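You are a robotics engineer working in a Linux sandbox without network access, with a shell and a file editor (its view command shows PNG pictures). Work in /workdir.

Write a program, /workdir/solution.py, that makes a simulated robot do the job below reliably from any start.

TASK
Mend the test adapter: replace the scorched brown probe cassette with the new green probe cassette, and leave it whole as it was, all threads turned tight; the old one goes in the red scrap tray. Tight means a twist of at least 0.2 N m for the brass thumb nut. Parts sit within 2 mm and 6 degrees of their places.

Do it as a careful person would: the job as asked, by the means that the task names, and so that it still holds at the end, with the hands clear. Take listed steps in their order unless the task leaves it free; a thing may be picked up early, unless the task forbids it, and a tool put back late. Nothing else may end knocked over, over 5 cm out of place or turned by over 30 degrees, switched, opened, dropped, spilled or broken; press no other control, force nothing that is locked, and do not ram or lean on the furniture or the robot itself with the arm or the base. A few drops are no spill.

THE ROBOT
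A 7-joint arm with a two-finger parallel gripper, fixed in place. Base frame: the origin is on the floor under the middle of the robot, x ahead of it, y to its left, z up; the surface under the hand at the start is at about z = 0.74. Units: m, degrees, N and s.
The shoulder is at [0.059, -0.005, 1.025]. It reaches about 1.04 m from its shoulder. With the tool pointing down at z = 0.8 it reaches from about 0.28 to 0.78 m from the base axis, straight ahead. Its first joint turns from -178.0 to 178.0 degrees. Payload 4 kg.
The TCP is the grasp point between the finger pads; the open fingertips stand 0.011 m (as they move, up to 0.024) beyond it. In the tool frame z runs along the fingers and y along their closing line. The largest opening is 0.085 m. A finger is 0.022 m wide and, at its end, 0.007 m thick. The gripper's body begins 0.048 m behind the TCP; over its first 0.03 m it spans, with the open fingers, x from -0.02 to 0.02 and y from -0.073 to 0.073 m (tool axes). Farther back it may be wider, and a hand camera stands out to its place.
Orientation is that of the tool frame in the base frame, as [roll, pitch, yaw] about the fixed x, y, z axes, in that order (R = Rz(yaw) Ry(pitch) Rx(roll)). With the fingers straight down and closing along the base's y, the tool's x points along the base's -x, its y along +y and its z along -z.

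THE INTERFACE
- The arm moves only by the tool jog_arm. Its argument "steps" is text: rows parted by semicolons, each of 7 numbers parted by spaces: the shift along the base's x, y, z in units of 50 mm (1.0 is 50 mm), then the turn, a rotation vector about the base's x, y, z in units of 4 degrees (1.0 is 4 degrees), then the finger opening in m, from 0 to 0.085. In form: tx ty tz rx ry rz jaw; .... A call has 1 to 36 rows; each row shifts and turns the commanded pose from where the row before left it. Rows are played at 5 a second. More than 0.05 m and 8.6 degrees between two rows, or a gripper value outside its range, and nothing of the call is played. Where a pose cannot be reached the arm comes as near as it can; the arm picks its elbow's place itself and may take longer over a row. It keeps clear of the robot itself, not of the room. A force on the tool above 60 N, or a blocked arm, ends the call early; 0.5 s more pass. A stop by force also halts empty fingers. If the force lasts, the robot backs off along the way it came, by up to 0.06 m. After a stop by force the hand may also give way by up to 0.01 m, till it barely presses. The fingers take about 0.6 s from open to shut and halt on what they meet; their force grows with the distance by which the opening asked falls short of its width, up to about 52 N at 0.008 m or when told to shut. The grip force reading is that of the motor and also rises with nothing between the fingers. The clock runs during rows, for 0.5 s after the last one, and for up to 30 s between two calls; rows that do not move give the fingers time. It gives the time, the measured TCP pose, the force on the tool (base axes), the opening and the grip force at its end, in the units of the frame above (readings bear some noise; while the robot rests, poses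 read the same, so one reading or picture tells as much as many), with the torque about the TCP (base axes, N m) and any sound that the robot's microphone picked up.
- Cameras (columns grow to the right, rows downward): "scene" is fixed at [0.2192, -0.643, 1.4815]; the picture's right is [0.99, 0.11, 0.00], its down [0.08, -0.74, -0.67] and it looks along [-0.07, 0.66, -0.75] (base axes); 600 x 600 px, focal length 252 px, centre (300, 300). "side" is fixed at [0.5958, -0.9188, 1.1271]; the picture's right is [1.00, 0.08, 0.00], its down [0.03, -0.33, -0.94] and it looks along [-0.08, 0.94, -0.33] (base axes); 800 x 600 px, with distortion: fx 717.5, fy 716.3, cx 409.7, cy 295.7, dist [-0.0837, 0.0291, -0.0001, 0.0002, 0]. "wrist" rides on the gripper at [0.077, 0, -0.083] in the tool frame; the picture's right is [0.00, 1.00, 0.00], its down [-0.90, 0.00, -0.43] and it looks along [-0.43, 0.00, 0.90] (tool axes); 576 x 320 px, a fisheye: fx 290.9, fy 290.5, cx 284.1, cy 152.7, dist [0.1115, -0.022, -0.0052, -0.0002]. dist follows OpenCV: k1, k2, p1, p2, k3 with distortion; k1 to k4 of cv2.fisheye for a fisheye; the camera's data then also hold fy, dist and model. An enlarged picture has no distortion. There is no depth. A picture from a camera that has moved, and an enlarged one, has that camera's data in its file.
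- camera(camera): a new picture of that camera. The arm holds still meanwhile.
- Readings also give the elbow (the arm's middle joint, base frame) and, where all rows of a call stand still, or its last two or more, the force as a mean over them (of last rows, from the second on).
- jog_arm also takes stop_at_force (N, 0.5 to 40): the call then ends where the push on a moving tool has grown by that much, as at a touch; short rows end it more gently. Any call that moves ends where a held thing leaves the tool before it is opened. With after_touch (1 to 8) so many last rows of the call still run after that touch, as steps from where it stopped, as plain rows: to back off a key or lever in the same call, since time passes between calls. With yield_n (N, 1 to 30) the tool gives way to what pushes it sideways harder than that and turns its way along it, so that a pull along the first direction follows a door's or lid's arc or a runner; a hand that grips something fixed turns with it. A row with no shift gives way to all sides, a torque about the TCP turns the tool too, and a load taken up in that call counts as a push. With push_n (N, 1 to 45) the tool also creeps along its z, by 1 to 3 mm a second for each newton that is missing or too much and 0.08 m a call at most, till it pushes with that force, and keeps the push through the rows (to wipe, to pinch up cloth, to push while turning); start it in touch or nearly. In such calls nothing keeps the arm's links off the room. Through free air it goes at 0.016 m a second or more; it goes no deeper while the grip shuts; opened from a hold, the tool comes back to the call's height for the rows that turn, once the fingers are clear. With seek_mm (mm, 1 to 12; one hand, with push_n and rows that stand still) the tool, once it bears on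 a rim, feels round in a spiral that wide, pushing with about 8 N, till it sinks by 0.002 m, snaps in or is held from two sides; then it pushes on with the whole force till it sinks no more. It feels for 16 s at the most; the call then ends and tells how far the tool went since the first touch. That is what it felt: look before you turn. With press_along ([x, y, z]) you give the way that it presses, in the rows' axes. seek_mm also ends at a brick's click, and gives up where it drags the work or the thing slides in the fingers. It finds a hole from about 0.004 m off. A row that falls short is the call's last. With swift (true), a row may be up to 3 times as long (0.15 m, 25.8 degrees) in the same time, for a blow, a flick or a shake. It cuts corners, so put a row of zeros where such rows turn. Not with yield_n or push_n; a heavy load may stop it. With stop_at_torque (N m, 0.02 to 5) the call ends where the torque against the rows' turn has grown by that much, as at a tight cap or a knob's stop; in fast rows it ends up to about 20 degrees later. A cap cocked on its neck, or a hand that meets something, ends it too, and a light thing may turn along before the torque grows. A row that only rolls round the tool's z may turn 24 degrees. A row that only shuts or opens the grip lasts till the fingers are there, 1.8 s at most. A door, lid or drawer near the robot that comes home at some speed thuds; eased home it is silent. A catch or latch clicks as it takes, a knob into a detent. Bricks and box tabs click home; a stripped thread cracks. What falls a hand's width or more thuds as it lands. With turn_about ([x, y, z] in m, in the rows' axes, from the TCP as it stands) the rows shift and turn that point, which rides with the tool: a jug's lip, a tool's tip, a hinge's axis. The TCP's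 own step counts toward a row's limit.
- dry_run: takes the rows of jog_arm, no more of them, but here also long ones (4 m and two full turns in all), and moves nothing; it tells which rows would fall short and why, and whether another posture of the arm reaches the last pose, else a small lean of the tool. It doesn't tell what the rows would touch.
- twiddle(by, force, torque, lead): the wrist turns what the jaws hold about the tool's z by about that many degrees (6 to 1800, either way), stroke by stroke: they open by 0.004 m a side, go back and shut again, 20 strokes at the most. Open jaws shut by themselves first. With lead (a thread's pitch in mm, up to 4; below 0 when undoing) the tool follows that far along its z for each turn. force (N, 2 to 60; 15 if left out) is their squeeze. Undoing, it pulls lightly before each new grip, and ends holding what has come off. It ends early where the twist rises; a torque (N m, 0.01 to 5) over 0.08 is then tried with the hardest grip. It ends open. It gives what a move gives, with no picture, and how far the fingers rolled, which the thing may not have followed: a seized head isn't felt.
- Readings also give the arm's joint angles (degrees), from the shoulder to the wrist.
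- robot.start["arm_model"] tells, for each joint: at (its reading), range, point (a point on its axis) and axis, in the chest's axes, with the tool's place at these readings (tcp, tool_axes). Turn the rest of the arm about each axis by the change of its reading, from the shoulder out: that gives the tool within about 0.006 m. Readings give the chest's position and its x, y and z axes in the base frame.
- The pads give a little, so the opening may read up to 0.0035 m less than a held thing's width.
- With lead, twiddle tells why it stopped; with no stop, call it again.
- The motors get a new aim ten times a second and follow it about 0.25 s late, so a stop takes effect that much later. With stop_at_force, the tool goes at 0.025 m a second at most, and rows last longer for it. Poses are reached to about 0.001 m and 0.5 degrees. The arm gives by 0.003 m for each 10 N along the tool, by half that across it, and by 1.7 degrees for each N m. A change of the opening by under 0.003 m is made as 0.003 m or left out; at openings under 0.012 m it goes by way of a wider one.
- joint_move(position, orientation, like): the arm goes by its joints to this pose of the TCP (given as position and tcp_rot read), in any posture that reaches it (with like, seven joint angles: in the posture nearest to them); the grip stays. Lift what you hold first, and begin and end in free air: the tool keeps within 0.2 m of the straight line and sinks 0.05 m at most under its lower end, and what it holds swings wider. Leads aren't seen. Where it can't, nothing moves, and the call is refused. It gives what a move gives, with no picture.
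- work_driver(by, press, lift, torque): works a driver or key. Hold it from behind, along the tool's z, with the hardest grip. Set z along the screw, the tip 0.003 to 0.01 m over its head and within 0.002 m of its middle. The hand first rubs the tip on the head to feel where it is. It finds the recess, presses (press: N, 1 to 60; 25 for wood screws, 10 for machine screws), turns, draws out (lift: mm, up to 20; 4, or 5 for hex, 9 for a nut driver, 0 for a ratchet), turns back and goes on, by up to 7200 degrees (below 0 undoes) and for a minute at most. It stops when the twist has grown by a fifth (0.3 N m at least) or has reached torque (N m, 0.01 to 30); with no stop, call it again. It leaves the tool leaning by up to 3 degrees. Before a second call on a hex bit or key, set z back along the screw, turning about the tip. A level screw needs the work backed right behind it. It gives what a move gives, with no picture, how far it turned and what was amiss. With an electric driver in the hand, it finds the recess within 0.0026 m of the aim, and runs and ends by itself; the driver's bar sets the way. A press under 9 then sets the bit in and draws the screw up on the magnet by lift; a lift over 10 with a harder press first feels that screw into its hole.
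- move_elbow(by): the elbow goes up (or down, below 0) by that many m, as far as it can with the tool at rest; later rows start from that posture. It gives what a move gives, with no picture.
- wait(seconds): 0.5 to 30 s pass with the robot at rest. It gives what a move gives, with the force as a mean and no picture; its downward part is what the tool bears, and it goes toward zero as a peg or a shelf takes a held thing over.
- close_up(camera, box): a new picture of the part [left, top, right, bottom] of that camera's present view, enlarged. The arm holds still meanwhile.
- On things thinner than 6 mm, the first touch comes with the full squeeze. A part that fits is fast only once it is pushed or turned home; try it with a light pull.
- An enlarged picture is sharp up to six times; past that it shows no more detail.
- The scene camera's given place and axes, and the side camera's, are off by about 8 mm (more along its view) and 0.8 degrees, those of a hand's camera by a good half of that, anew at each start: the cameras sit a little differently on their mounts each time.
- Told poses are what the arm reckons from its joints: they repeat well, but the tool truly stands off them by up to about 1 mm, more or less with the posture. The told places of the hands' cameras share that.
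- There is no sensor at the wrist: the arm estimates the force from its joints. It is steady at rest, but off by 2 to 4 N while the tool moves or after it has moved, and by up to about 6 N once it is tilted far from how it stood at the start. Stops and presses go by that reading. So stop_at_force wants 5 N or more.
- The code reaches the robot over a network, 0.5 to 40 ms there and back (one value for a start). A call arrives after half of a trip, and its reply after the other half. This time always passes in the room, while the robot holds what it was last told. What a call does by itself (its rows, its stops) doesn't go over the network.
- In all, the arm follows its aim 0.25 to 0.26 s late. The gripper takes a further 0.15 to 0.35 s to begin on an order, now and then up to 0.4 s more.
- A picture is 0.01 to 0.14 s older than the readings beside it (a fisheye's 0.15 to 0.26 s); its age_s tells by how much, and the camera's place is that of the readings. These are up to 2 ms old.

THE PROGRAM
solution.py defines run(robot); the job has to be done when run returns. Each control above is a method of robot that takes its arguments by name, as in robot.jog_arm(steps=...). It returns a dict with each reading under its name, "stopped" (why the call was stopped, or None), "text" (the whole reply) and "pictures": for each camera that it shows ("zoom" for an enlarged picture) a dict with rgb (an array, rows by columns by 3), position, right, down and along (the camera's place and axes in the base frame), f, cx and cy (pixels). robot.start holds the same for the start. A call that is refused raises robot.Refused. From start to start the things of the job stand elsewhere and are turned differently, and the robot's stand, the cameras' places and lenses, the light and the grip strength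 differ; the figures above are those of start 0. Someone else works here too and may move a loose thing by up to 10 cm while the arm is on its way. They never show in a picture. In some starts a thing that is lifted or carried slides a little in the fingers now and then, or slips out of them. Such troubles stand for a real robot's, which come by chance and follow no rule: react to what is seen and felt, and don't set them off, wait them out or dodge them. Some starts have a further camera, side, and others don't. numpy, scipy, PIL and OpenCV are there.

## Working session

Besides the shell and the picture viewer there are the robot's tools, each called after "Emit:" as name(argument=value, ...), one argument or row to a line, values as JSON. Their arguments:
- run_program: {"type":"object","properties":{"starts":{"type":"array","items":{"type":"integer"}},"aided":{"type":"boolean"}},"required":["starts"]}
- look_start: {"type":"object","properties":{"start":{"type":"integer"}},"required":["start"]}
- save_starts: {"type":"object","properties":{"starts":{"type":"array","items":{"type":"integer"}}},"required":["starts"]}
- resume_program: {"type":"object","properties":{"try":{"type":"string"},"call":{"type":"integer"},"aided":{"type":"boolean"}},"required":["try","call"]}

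Start 0 reads:
time: 0.0
position: [0.4548, 0.1634, 1.0194]
tcp_rot: [180.0, 0.0, 179.9]
force: [0.0, 0.0, 0.0]
torque: [0.0, 0.0, 0.0]
gripper_width: 0.0853
finger_force: 0.0
joint angles: [-6.2, 22.8, -41.2, 89.1, 15.4, 73.9, 142.8]
elbow: [0.2169, -0.024, 1.414]
chest position: [-0.0, -0.0001, 1.0249]
chest axes: [[1.0, -0.0004, 0.0], [0.0004, 1.0, 0.0], [0.0, 0.0, 1.0]]
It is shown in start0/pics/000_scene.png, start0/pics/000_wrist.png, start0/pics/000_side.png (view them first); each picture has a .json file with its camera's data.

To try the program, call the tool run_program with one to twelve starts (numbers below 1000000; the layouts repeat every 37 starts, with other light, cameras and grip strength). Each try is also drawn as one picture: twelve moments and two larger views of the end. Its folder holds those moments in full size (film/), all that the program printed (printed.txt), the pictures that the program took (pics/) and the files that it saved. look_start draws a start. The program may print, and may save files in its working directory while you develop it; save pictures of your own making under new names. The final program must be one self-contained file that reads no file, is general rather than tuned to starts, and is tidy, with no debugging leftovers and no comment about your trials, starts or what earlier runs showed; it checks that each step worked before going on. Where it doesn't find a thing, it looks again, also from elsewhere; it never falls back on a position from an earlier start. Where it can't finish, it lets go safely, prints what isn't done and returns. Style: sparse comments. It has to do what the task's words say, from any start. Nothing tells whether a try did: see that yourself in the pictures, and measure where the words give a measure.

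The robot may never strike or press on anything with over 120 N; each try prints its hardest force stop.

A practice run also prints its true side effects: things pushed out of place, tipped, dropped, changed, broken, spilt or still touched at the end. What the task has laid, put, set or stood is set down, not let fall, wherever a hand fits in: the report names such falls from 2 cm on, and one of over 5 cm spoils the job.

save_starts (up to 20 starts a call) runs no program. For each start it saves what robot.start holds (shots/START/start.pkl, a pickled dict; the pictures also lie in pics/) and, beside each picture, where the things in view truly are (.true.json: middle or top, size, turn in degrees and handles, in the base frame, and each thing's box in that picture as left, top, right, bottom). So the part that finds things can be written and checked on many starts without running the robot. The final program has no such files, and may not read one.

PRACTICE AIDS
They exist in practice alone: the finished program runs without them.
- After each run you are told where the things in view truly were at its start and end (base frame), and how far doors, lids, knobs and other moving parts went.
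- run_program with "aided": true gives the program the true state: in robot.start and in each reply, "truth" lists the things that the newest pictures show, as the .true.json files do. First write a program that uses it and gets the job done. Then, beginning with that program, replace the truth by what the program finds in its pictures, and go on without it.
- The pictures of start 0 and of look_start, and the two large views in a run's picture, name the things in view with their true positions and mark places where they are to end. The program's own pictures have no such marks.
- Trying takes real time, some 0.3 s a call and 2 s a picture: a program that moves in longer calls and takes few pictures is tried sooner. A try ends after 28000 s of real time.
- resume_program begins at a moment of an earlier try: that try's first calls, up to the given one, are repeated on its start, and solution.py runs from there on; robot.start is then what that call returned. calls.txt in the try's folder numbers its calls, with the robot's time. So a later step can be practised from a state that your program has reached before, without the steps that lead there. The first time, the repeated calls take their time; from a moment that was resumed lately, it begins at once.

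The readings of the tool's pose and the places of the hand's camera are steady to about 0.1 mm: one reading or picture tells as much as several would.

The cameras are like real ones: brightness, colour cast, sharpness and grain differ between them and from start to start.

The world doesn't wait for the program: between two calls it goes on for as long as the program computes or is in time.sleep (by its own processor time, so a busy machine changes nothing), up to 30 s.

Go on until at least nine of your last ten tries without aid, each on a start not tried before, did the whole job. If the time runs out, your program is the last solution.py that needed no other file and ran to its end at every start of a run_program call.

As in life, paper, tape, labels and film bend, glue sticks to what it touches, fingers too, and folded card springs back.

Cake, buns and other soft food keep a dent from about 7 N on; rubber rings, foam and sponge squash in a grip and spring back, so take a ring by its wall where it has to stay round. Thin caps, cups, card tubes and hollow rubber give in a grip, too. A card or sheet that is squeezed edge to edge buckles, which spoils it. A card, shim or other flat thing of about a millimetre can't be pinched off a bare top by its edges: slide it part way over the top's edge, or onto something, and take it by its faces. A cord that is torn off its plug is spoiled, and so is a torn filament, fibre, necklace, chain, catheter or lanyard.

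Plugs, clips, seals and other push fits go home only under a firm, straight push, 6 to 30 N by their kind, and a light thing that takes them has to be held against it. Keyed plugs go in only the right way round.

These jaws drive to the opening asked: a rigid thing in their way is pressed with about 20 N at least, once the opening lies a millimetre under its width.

```bash
cd /workdir; ls -laR . | head -50; for f in start0/pics/*.json; do echo $f; cat $f; echo; done; nproc; free -g; python3 -c "import cv2, scipy, numpy; print(cv2.__version__, scipy.__version__, numpy.__version__)"; pip list 2>/dev/null
```

```text
.:
total 16
drwxr-xr-x  4 agent agent 4096 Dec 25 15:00 .
drwxr-xr-x 22 root  root  4096 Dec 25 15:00 ..
drwxr-xr-x  2 agent agent 4096 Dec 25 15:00 pics
drwxr-xr-x  3 agent agent 4096 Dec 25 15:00 start0

./pics:
total 8
drwxr-xr-x 2 agent agent 4096 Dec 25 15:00 .
drwxr-xr-x 4 agent agent 4096 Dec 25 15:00 ..

./start0:
total 12
drwxr-xr-x 3 agent agent 4096 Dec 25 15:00 .
drwxr-xr-x 4 agent agent 4096 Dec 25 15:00 ..
drwxr-xr-x 2 agent agent 4096 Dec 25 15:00 pics

./start0/pics:
total 1496
drwxr-xr-x 2 agent agent   4096 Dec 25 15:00 .
drwxr-xr-x 3 agent agent   4096 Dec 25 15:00 ..
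-rw-r--r-- 1 agent agent    196 Jan  1  1970 000_scene.json
-rw-r--r-- 1 agent agent 492041 Jan  1  1970 000_scene.png
-rw-r--r-- 1 agent agent    277 Jan  1  1970 000_side.json
-rw-r--r-- 1 agent agent 752686 Jan  1  1970 000_side.png
-rw-r--r-- 1 agent agent    274 Jan  1  1970 000_wrist.json
-rw-r--r-- 1 agent agent 259960 Jan  1  1970 000_wrist.png
start0/pics/000_scene.json
{"position": [0.2192, -0.643, 1.4815], "right": [0.9943, 0.1066, 0.0], "down": [0.0796, -0.7419, -0.6657], "along": [-0.071, 0.6619, -0.7462], "f": 252.5, "cx": 300.0, "cy": 300.0, "age_s": 0.098}
start0/pics/000_side.json
{"position": [0.5958, -0.9188, 1.1271], "right": [0.9967, 0.0807, 0.0], "down": [0.0268, -0.3308, -0.9433], "along": [-0.0761, 0.9402, -0.3319], "f": 717.5, "cx": 409.7, "cy": 295.7, "fy": 716.3, "dist": [-0.0837, 0.0291, -0.0001, 0.0002, 0], "model": "radial", "age_s": 0.111}
start0/pics/000_wrist.json
{"position": [0.3786, 0.1647, 1.1032], "right": [0.0007, 1.0, -0.0002], "down": [0.9024, -0.0005, 0.4309], "along": [0.4309, -0.0004, -0.9024], "f": 290.9, "cx": 284.1, "cy": 152.7, "fy": 290.5, "dist": [0.1115, -0.022, -0.0052, -0.0002], "model": "fisheye", "age_s": 0.241}
2
               total        used        free      shared  buff/cache   available
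Mem:               3           0           3           0           0           3
Swap:              0           0           0
4.12.0 1.16.1 2.3.5
```

View /workdir/start0/pics/000_scene.png

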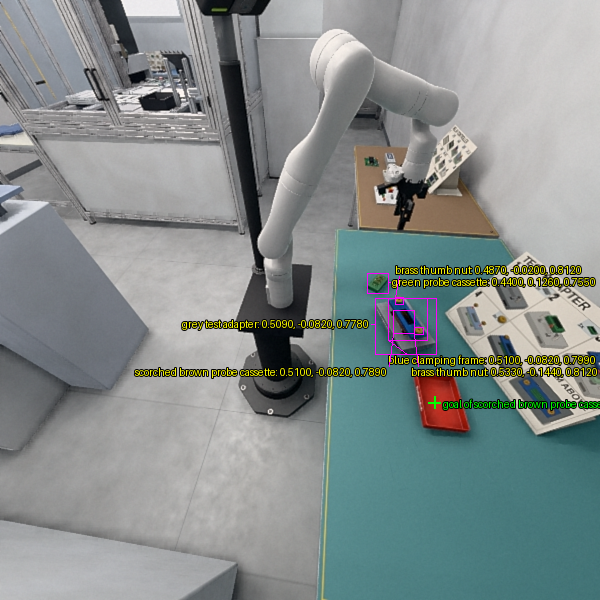

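View /workdir/start0/pics/000_wrist.png

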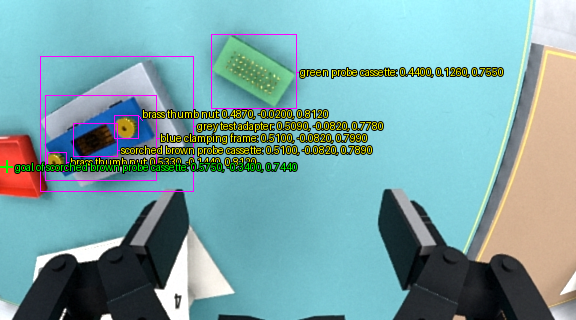

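View /workdir/start0/pics/000_side.png

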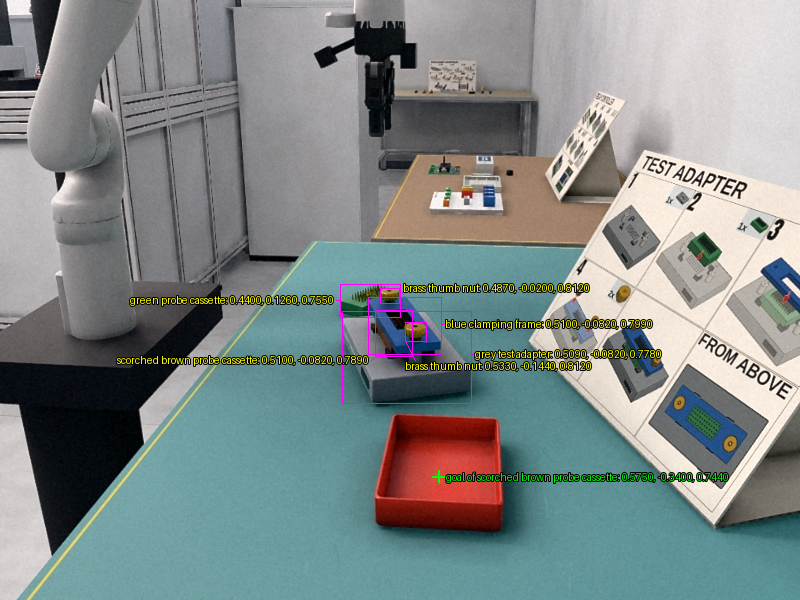

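Emit:
save_starts(
  starts=[0,1,2,3,4,5,6,7,8,9,10,11,12,13,14,15,16,17,18,19],
)

```text
shots/0: start.pkl, pics/000_scene.true.json, pics/000_wrist.true.json, pics/000_side.true.json
shots/1: start.pkl, pics/000_scene.true.json, pics/000_wrist.true.json, pics/000_side.true.json
shots/2: start.pkl, pics/000_scene.true.json, pics/000_wrist.true.json, pics/000_side.true.json
shots/3: start.pkl, pics/000_scene.true.json, pics/000_wrist.true.json, pics/000_side.true.json
shots/4: start.pkl, pics/000_scene.true.json, pics/000_wrist.true.json, pics/000_side.true.json
shots/5: start.pkl, pics/000_scene.true.json, pics/000_wrist.true.json, pics/000_side.true.json
shots/6: start.pkl, pics/000_scene.true.json, pics/000_wrist.true.json, pics/000_side.true.json
shots/7: start.pkl, pics/000_scene.true.json, pics/000_wrist.true.json, pics/000_side.true.json
shots/8: start.pkl, pics/000_scene.true.json, pics/000_wrist.true.json, pics/000_side.true.json
shots/9: start.pkl, pics/000_scene.true.json, pics/000_wrist.true.json, pics/000_side.true.json
shots/10: start.pkl, pics/000_scene.true.json, pics/000_wrist.true.json, pics/000_side.true.json
shots/11: start.pkl, pics/000_scene.true.json, pics/000_wrist.true.json, pics/000_side.true.json
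shots/12: start.pkl, pics/000_scene.true.json, pics/000_wrist.true.json, pics/000_side.true.json
shots/13: start.pkl, pics/000_scene.true.json, pics/000_wrist.true.json, pics/000_side.true.json
shots/14: start.pkl, pics/000_scene.true.json, pics/000_wrist.true.json, pics/000_side.true.json
shots/15: start.pkl, pics/000_scene.true.json, pics/000_wrist.true.json, pics/000_side.true.json
shots/16: start.pkl, pics/000_scene.true.json, pics/000_wrist.true.json, pics/000_side.true.json
shots/17: start.pkl, pics/000_scene.true.json, pics/000_wrist.true.json, pics/000_side.true.json
shots/18: start.pkl, pics/000_scene.true.json, pics/000_wrist.true.json, pics/000_side.true.json
shots/19: start.pkl, pics/000_scene.true.json, pics/000_wrist.true.json, pics/000_side.true.json
```

Emit:
save_starts(
  starts=[20,21,22,23,24,25,26,27,28,29,30,31,32,33,34,35,36],
)

```text
shots/20: start.pkl, pics/000_scene.true.json, pics/000_wrist.true.json, pics/000_side.true.json
shots/21: start.pkl, pics/000_scene.true.json, pics/000_wrist.true.json, pics/000_side.true.json
shots/22: start.pkl, pics/000_scene.true.json, pics/000_wrist.true.json, pics/000_side.true.json
shots/23: start.pkl, pics/000_scene.true.json, pics/000_wrist.true.json, pics/000_side.true.json
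shots/24: start.pkl, pics/000_scene.true.json, pics/000_wrist.true.json, pics/000_side.true.json
shots/25: start.pkl, pics/000_scene.true.json, pics/000_wrist.true.json, pics/000_side.true.json
shots/26: start.pkl, pics/000_scene.true.json, pics/000_wrist.true.json, pics/000_side.true.json
shots/27: start.pkl, pics/000_scene.true.json, pics/000_wrist.true.json, pics/000_side.true.json
shots/28: start.pkl, pics/000_scene.true.json, pics/000_wrist.true.json, pics/000_side.true.json
shots/29: start.pkl, pics/000_scene.true.json, pics/000_wrist.true.json, pics/000_side.true.json
shots/30: start.pkl, pics/000_scene.true.json, pics/000_wrist.true.json, pics/000_side.true.json
shots/31: start.pkl, pics/000_scene.true.json, pics/000_wrist.true.json, pics/000_side.true.json
shots/32: start.pkl, pics/000_scene.true.json, pics/000_wrist.true.json, pics/000_side.true.json
shots/33: start.pkl, pics/000_scene.true.json, pics/000_wrist.true.json, pics/000_side.true.json
shots/34: start.pkl, pics/000_scene.true.json, pics/000_wrist.true.json, pics/000_side.true.json
shots/35: start.pkl, pics/000_scene.true.json, pics/000_wrist.true.json, pics/000_side.true.json
shots/36: start.pkl, pics/000_scene.true.json, pics/000_wrist.true.json, pics/000_side.true.json
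```

```bash
cd /workdir; ls -R shots/0; cat shots/0/pics/000_side.true.json; echo; cat shots/0/pics/000_wrist.true.json; python3 -c "
import pickle
d=pickle.load(open('shots/0/start.pkl','rb'))
for k,v in d.items():
    if k!='pictures': print(k,v)
for k,v in d['pictures'].items(): print(k,{a:(b if a!='rgb' else b.shape) for a,b in v.items()})
"
```

```text
shots/0:
pics
start.pkl

shots/0/pics:
000_scene.json
000_scene.png
000_scene.true.json
000_side.json
000_side.png
000_side.true.json
000_wrist.json
000_wrist.png
000_wrist.true.json
{"time_s": 0.0, "things": [{"name": "grey test adapter", "centre": [0.509, -0.082, 0.778], "size": [0.2, 0.122, 0.075], "yaw": -70.0, "tilt": 0, "foot_top_z": [0.74, 0.815], "box": [342, 311, 471, 403]}, {"name": "green probe cassette", "centre": [0.44, 0.126, 0.755], "size": [0.09, 0.048, 0.031], "yaw": 58.0, "tilt": 0, "foot_top_z": [0.74, 0.771], "box": [340, 284, 400, 317]}, {"name": "blue clamping frame", "centre": [0.51, -0.082, 0.799], "size": [0.164, 0.054, 0.01], "yaw": -70.0, "tilt": 0, "foot_top_z": [0.794, 0.804], "box": [368, 297, 441, 354]}, {"name": "brass thumb nut", "centre": [0.487, -0.02, 0.812], "size": [0.025, 0.025, 0.016], "yaw": -70.0, "tilt": 0, "foot_top_z": [0.804, 0.82], "box": [380, 288, 399, 303]}, {"name": "brass thumb nut", "centre": [0.533, -0.144, 0.812], "size": [0.025, 0.025, 0.016], "yaw": -70.0, "tilt": 0, "foot_top_z": [0.804, 0.82], "box": [405, 322, 426, 341]}, {"name": "scorched brown probe cassette", "centre": [0.51, -0.082, 0.789], "size": [0.09, 0.048, 0.031], "yaw": -70.0, "tilt": 0, "foot_top_z": [0.774, 0.805], "box": [375, 310, 412, 356]}, {"name": "red scrap tray", "top": [0.575, -0.34, 0.744], "size": [0.14, 0.1], "yaw": -90.0}]}
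{"time_s": 0.0, "things": [{"name": "grey test adapter", "centre": [0.509, -0.082, 0.778], "size": [0.2, 0.122, 0.075], "yaw": -70.0, "tilt": 0, "foot_top_z": [0.74, 0.815], "box": [40, 56, 193, 191]}, {"name": "green probe cassette", "centre": [0.44, 0.126, 0.755], "size": [0.09, 0.048, 0.031], "yaw": 58.0, "tilt": 0, "foot_top_z": [0.74, 0.771], "box": [211, 34, 296, 108]}, {"name": "blue clamping frame", "centre": [0.51, -0.082, 0.799], "size": [0.164, 0.054, 0.01], "yaw": -70.0, "tilt": 0, "foot_top_z": [0.794, 0.804], "box": [45, 95, 156, 180]}, {"name": "brass thumb nut", "centre": [0.487, -0.02, 0.812], "size": [0.025, 0.025, 0.016], "yaw": -70.0, "tilt": 0, "foot_top_z": [0.804, 0.82], "box": [114, 115, 138, 138]}, {"name": "brass thumb nut", "centre": [0.533, -0.144, 0.812], "size": [0.025, 0.025, 0.016], "yaw": -70.0, "tilt": 0, "foot_top_z": [0.804, 0.82], "box": [47, 152, 66, 171]}, {"name": "scorched brown probe cassette", "centre": [0.51, -0.082, 0.789], "size": [0.09, 0.048, 0.031], "yaw": -70.0, "tilt": 0, "foot_top_z": [0.774, 0.805], "box": [73, 123, 117, 156]}, {"name": "red scrap tray", "top": [0.575, -0.34, 0.744], "size": [0.14, 0.1], "yaw": -90.0}]}stopped None
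text time: 0.0
position: [0.4548, 0.1634, 1.0194]
tcp_rot: [180.0, 0.0, 179.9]
force: [0.0, 0.0, 0.0]
torque: [0.0, 0.0, 0.0]
gripper_width: 0.0853
finger_force: 0.0
joint angles: [-6.2, 22.8, -41.2, 89.1, 15.4, 73.9, 142.8]
elbow: [0.2169, -0.024, 1.414]
chest position: [-0.0, -0.0001, 1.0249]
chest axes: [[1.0, -0.0004, 0.0], [0.0004, 1.0, 0.0], [0.0, 0.0, 1.0]]
time 0.0
position [0.4548, 0.1634, 1.0194]
tcp_rot [180.0, 0.0, 179.9]
force [0.0, 0.0, 0.0]
torque [0.0, 0.0, 0.0]
gripper_width 0.0853
finger_force 0.0
joint angles [-6.2, 22.8, -41.2, 89.1, 15.4, 73.9, 142.8]
elbow [0.2169, -0.024, 1.414]
chest position [-0.0, -0.0001, 1.0249]
chest axes [[1.0, -0.0004, 0.0], [0.0004, 1.0, 0.0], [0.0, 0.0, 1.0]]
arm_model {'at': [-6.18, 22.8, -41.22, 89.12, 15.41, 73.89, 142.83], 'range': [[-175.0, 175.0], [-126.0, 126.0], [-175.0, 175.0], [2.0, 145.0], [-175.0, 175.0], [-117.0, 117.0], [-175.0, 175.0]], 'point': [[0.06, 0.0, -0.1284], [0.0594, -0.0053, 0.0], [0.1398, -0.0205, 0.1939], [0.2175, -0.0241, 0.3895], [0.3738, 0.102, 0.3334], [0.4549, 0.1635, 0.304], [0.4548, 0.1637, 0.1365]], 'axis': [[0.0, 0.0, 1.0], [0.1077, 0.9942, 0.0], [-0.3852, 0.0417, -0.9219], [-0.523, 0.8132, 0.2553], [-0.7662, -0.5797, 0.2772], [-0.6034, 0.7975, 0.0], [-0.0002, -0.0002, 1.0]], 'slides': [False, False, False, False, False, False, False], 'tcp': [0.4549, 0.1637, -0.0055], 'tool_axes': [[-1.0, 0.001, -0.0002], [0.001, 1.0, 0.0002], [0.0002, 0.0002, -1.0]]}
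scene {'position': array([ 0.2192, -0.643 ,  1.4815]), 'right': array([0.9943, 0.1066, 0.    ]), 'down': array([ 0.0796, -0.7419, -0.6657]), 'along': array([-0.071 ,  0.6619, -0.7462]), 'f': 252.5, 'cx': 300.0, 'cy': 300.0, 'age_s': 0.098, 'rgb': (600, 600, 3)}
wrist {'position': array([0.3786, 0.1647, 1.1032]), 'right': array([ 7.e-04,  1.e+00, -2.e-04]), 'down': array([ 9.024e-01, -5.000e-04,  4.309e-01]), 'along': array([ 4.309e-01, -4.000e-04, -9.024e-01]), 'f': 290.9, 'cx': 284.1, 'cy': 152.7, 'fy': 290.5, 'dist': array([ 0.1115, -0.022 , -0.0052, -0.0002]), 'model': 'fisheye', 'age_s': 0.241, 'rgb': (320, 576, 3)}
side {'position': array([ 0.5958, -0.9188,  1.1271]), 'right': array([0.9967, 0.0807, 0.    ]), 'down': array([ 0.0268, -0.3308, -0.9433]), 'along': array([-0.0761,  0.9402, -0.3319]), 'f': 717.5, 'cx': 409.7, 'cy': 295.7, 'fy': 716.3, 'dist': array([-0.0837,  0.0291, -0.0001,  0.0002,  0.    ]), 'model': 'radial', 'age_s': 0.111, 'rgb': (600, 800, 3)}
```

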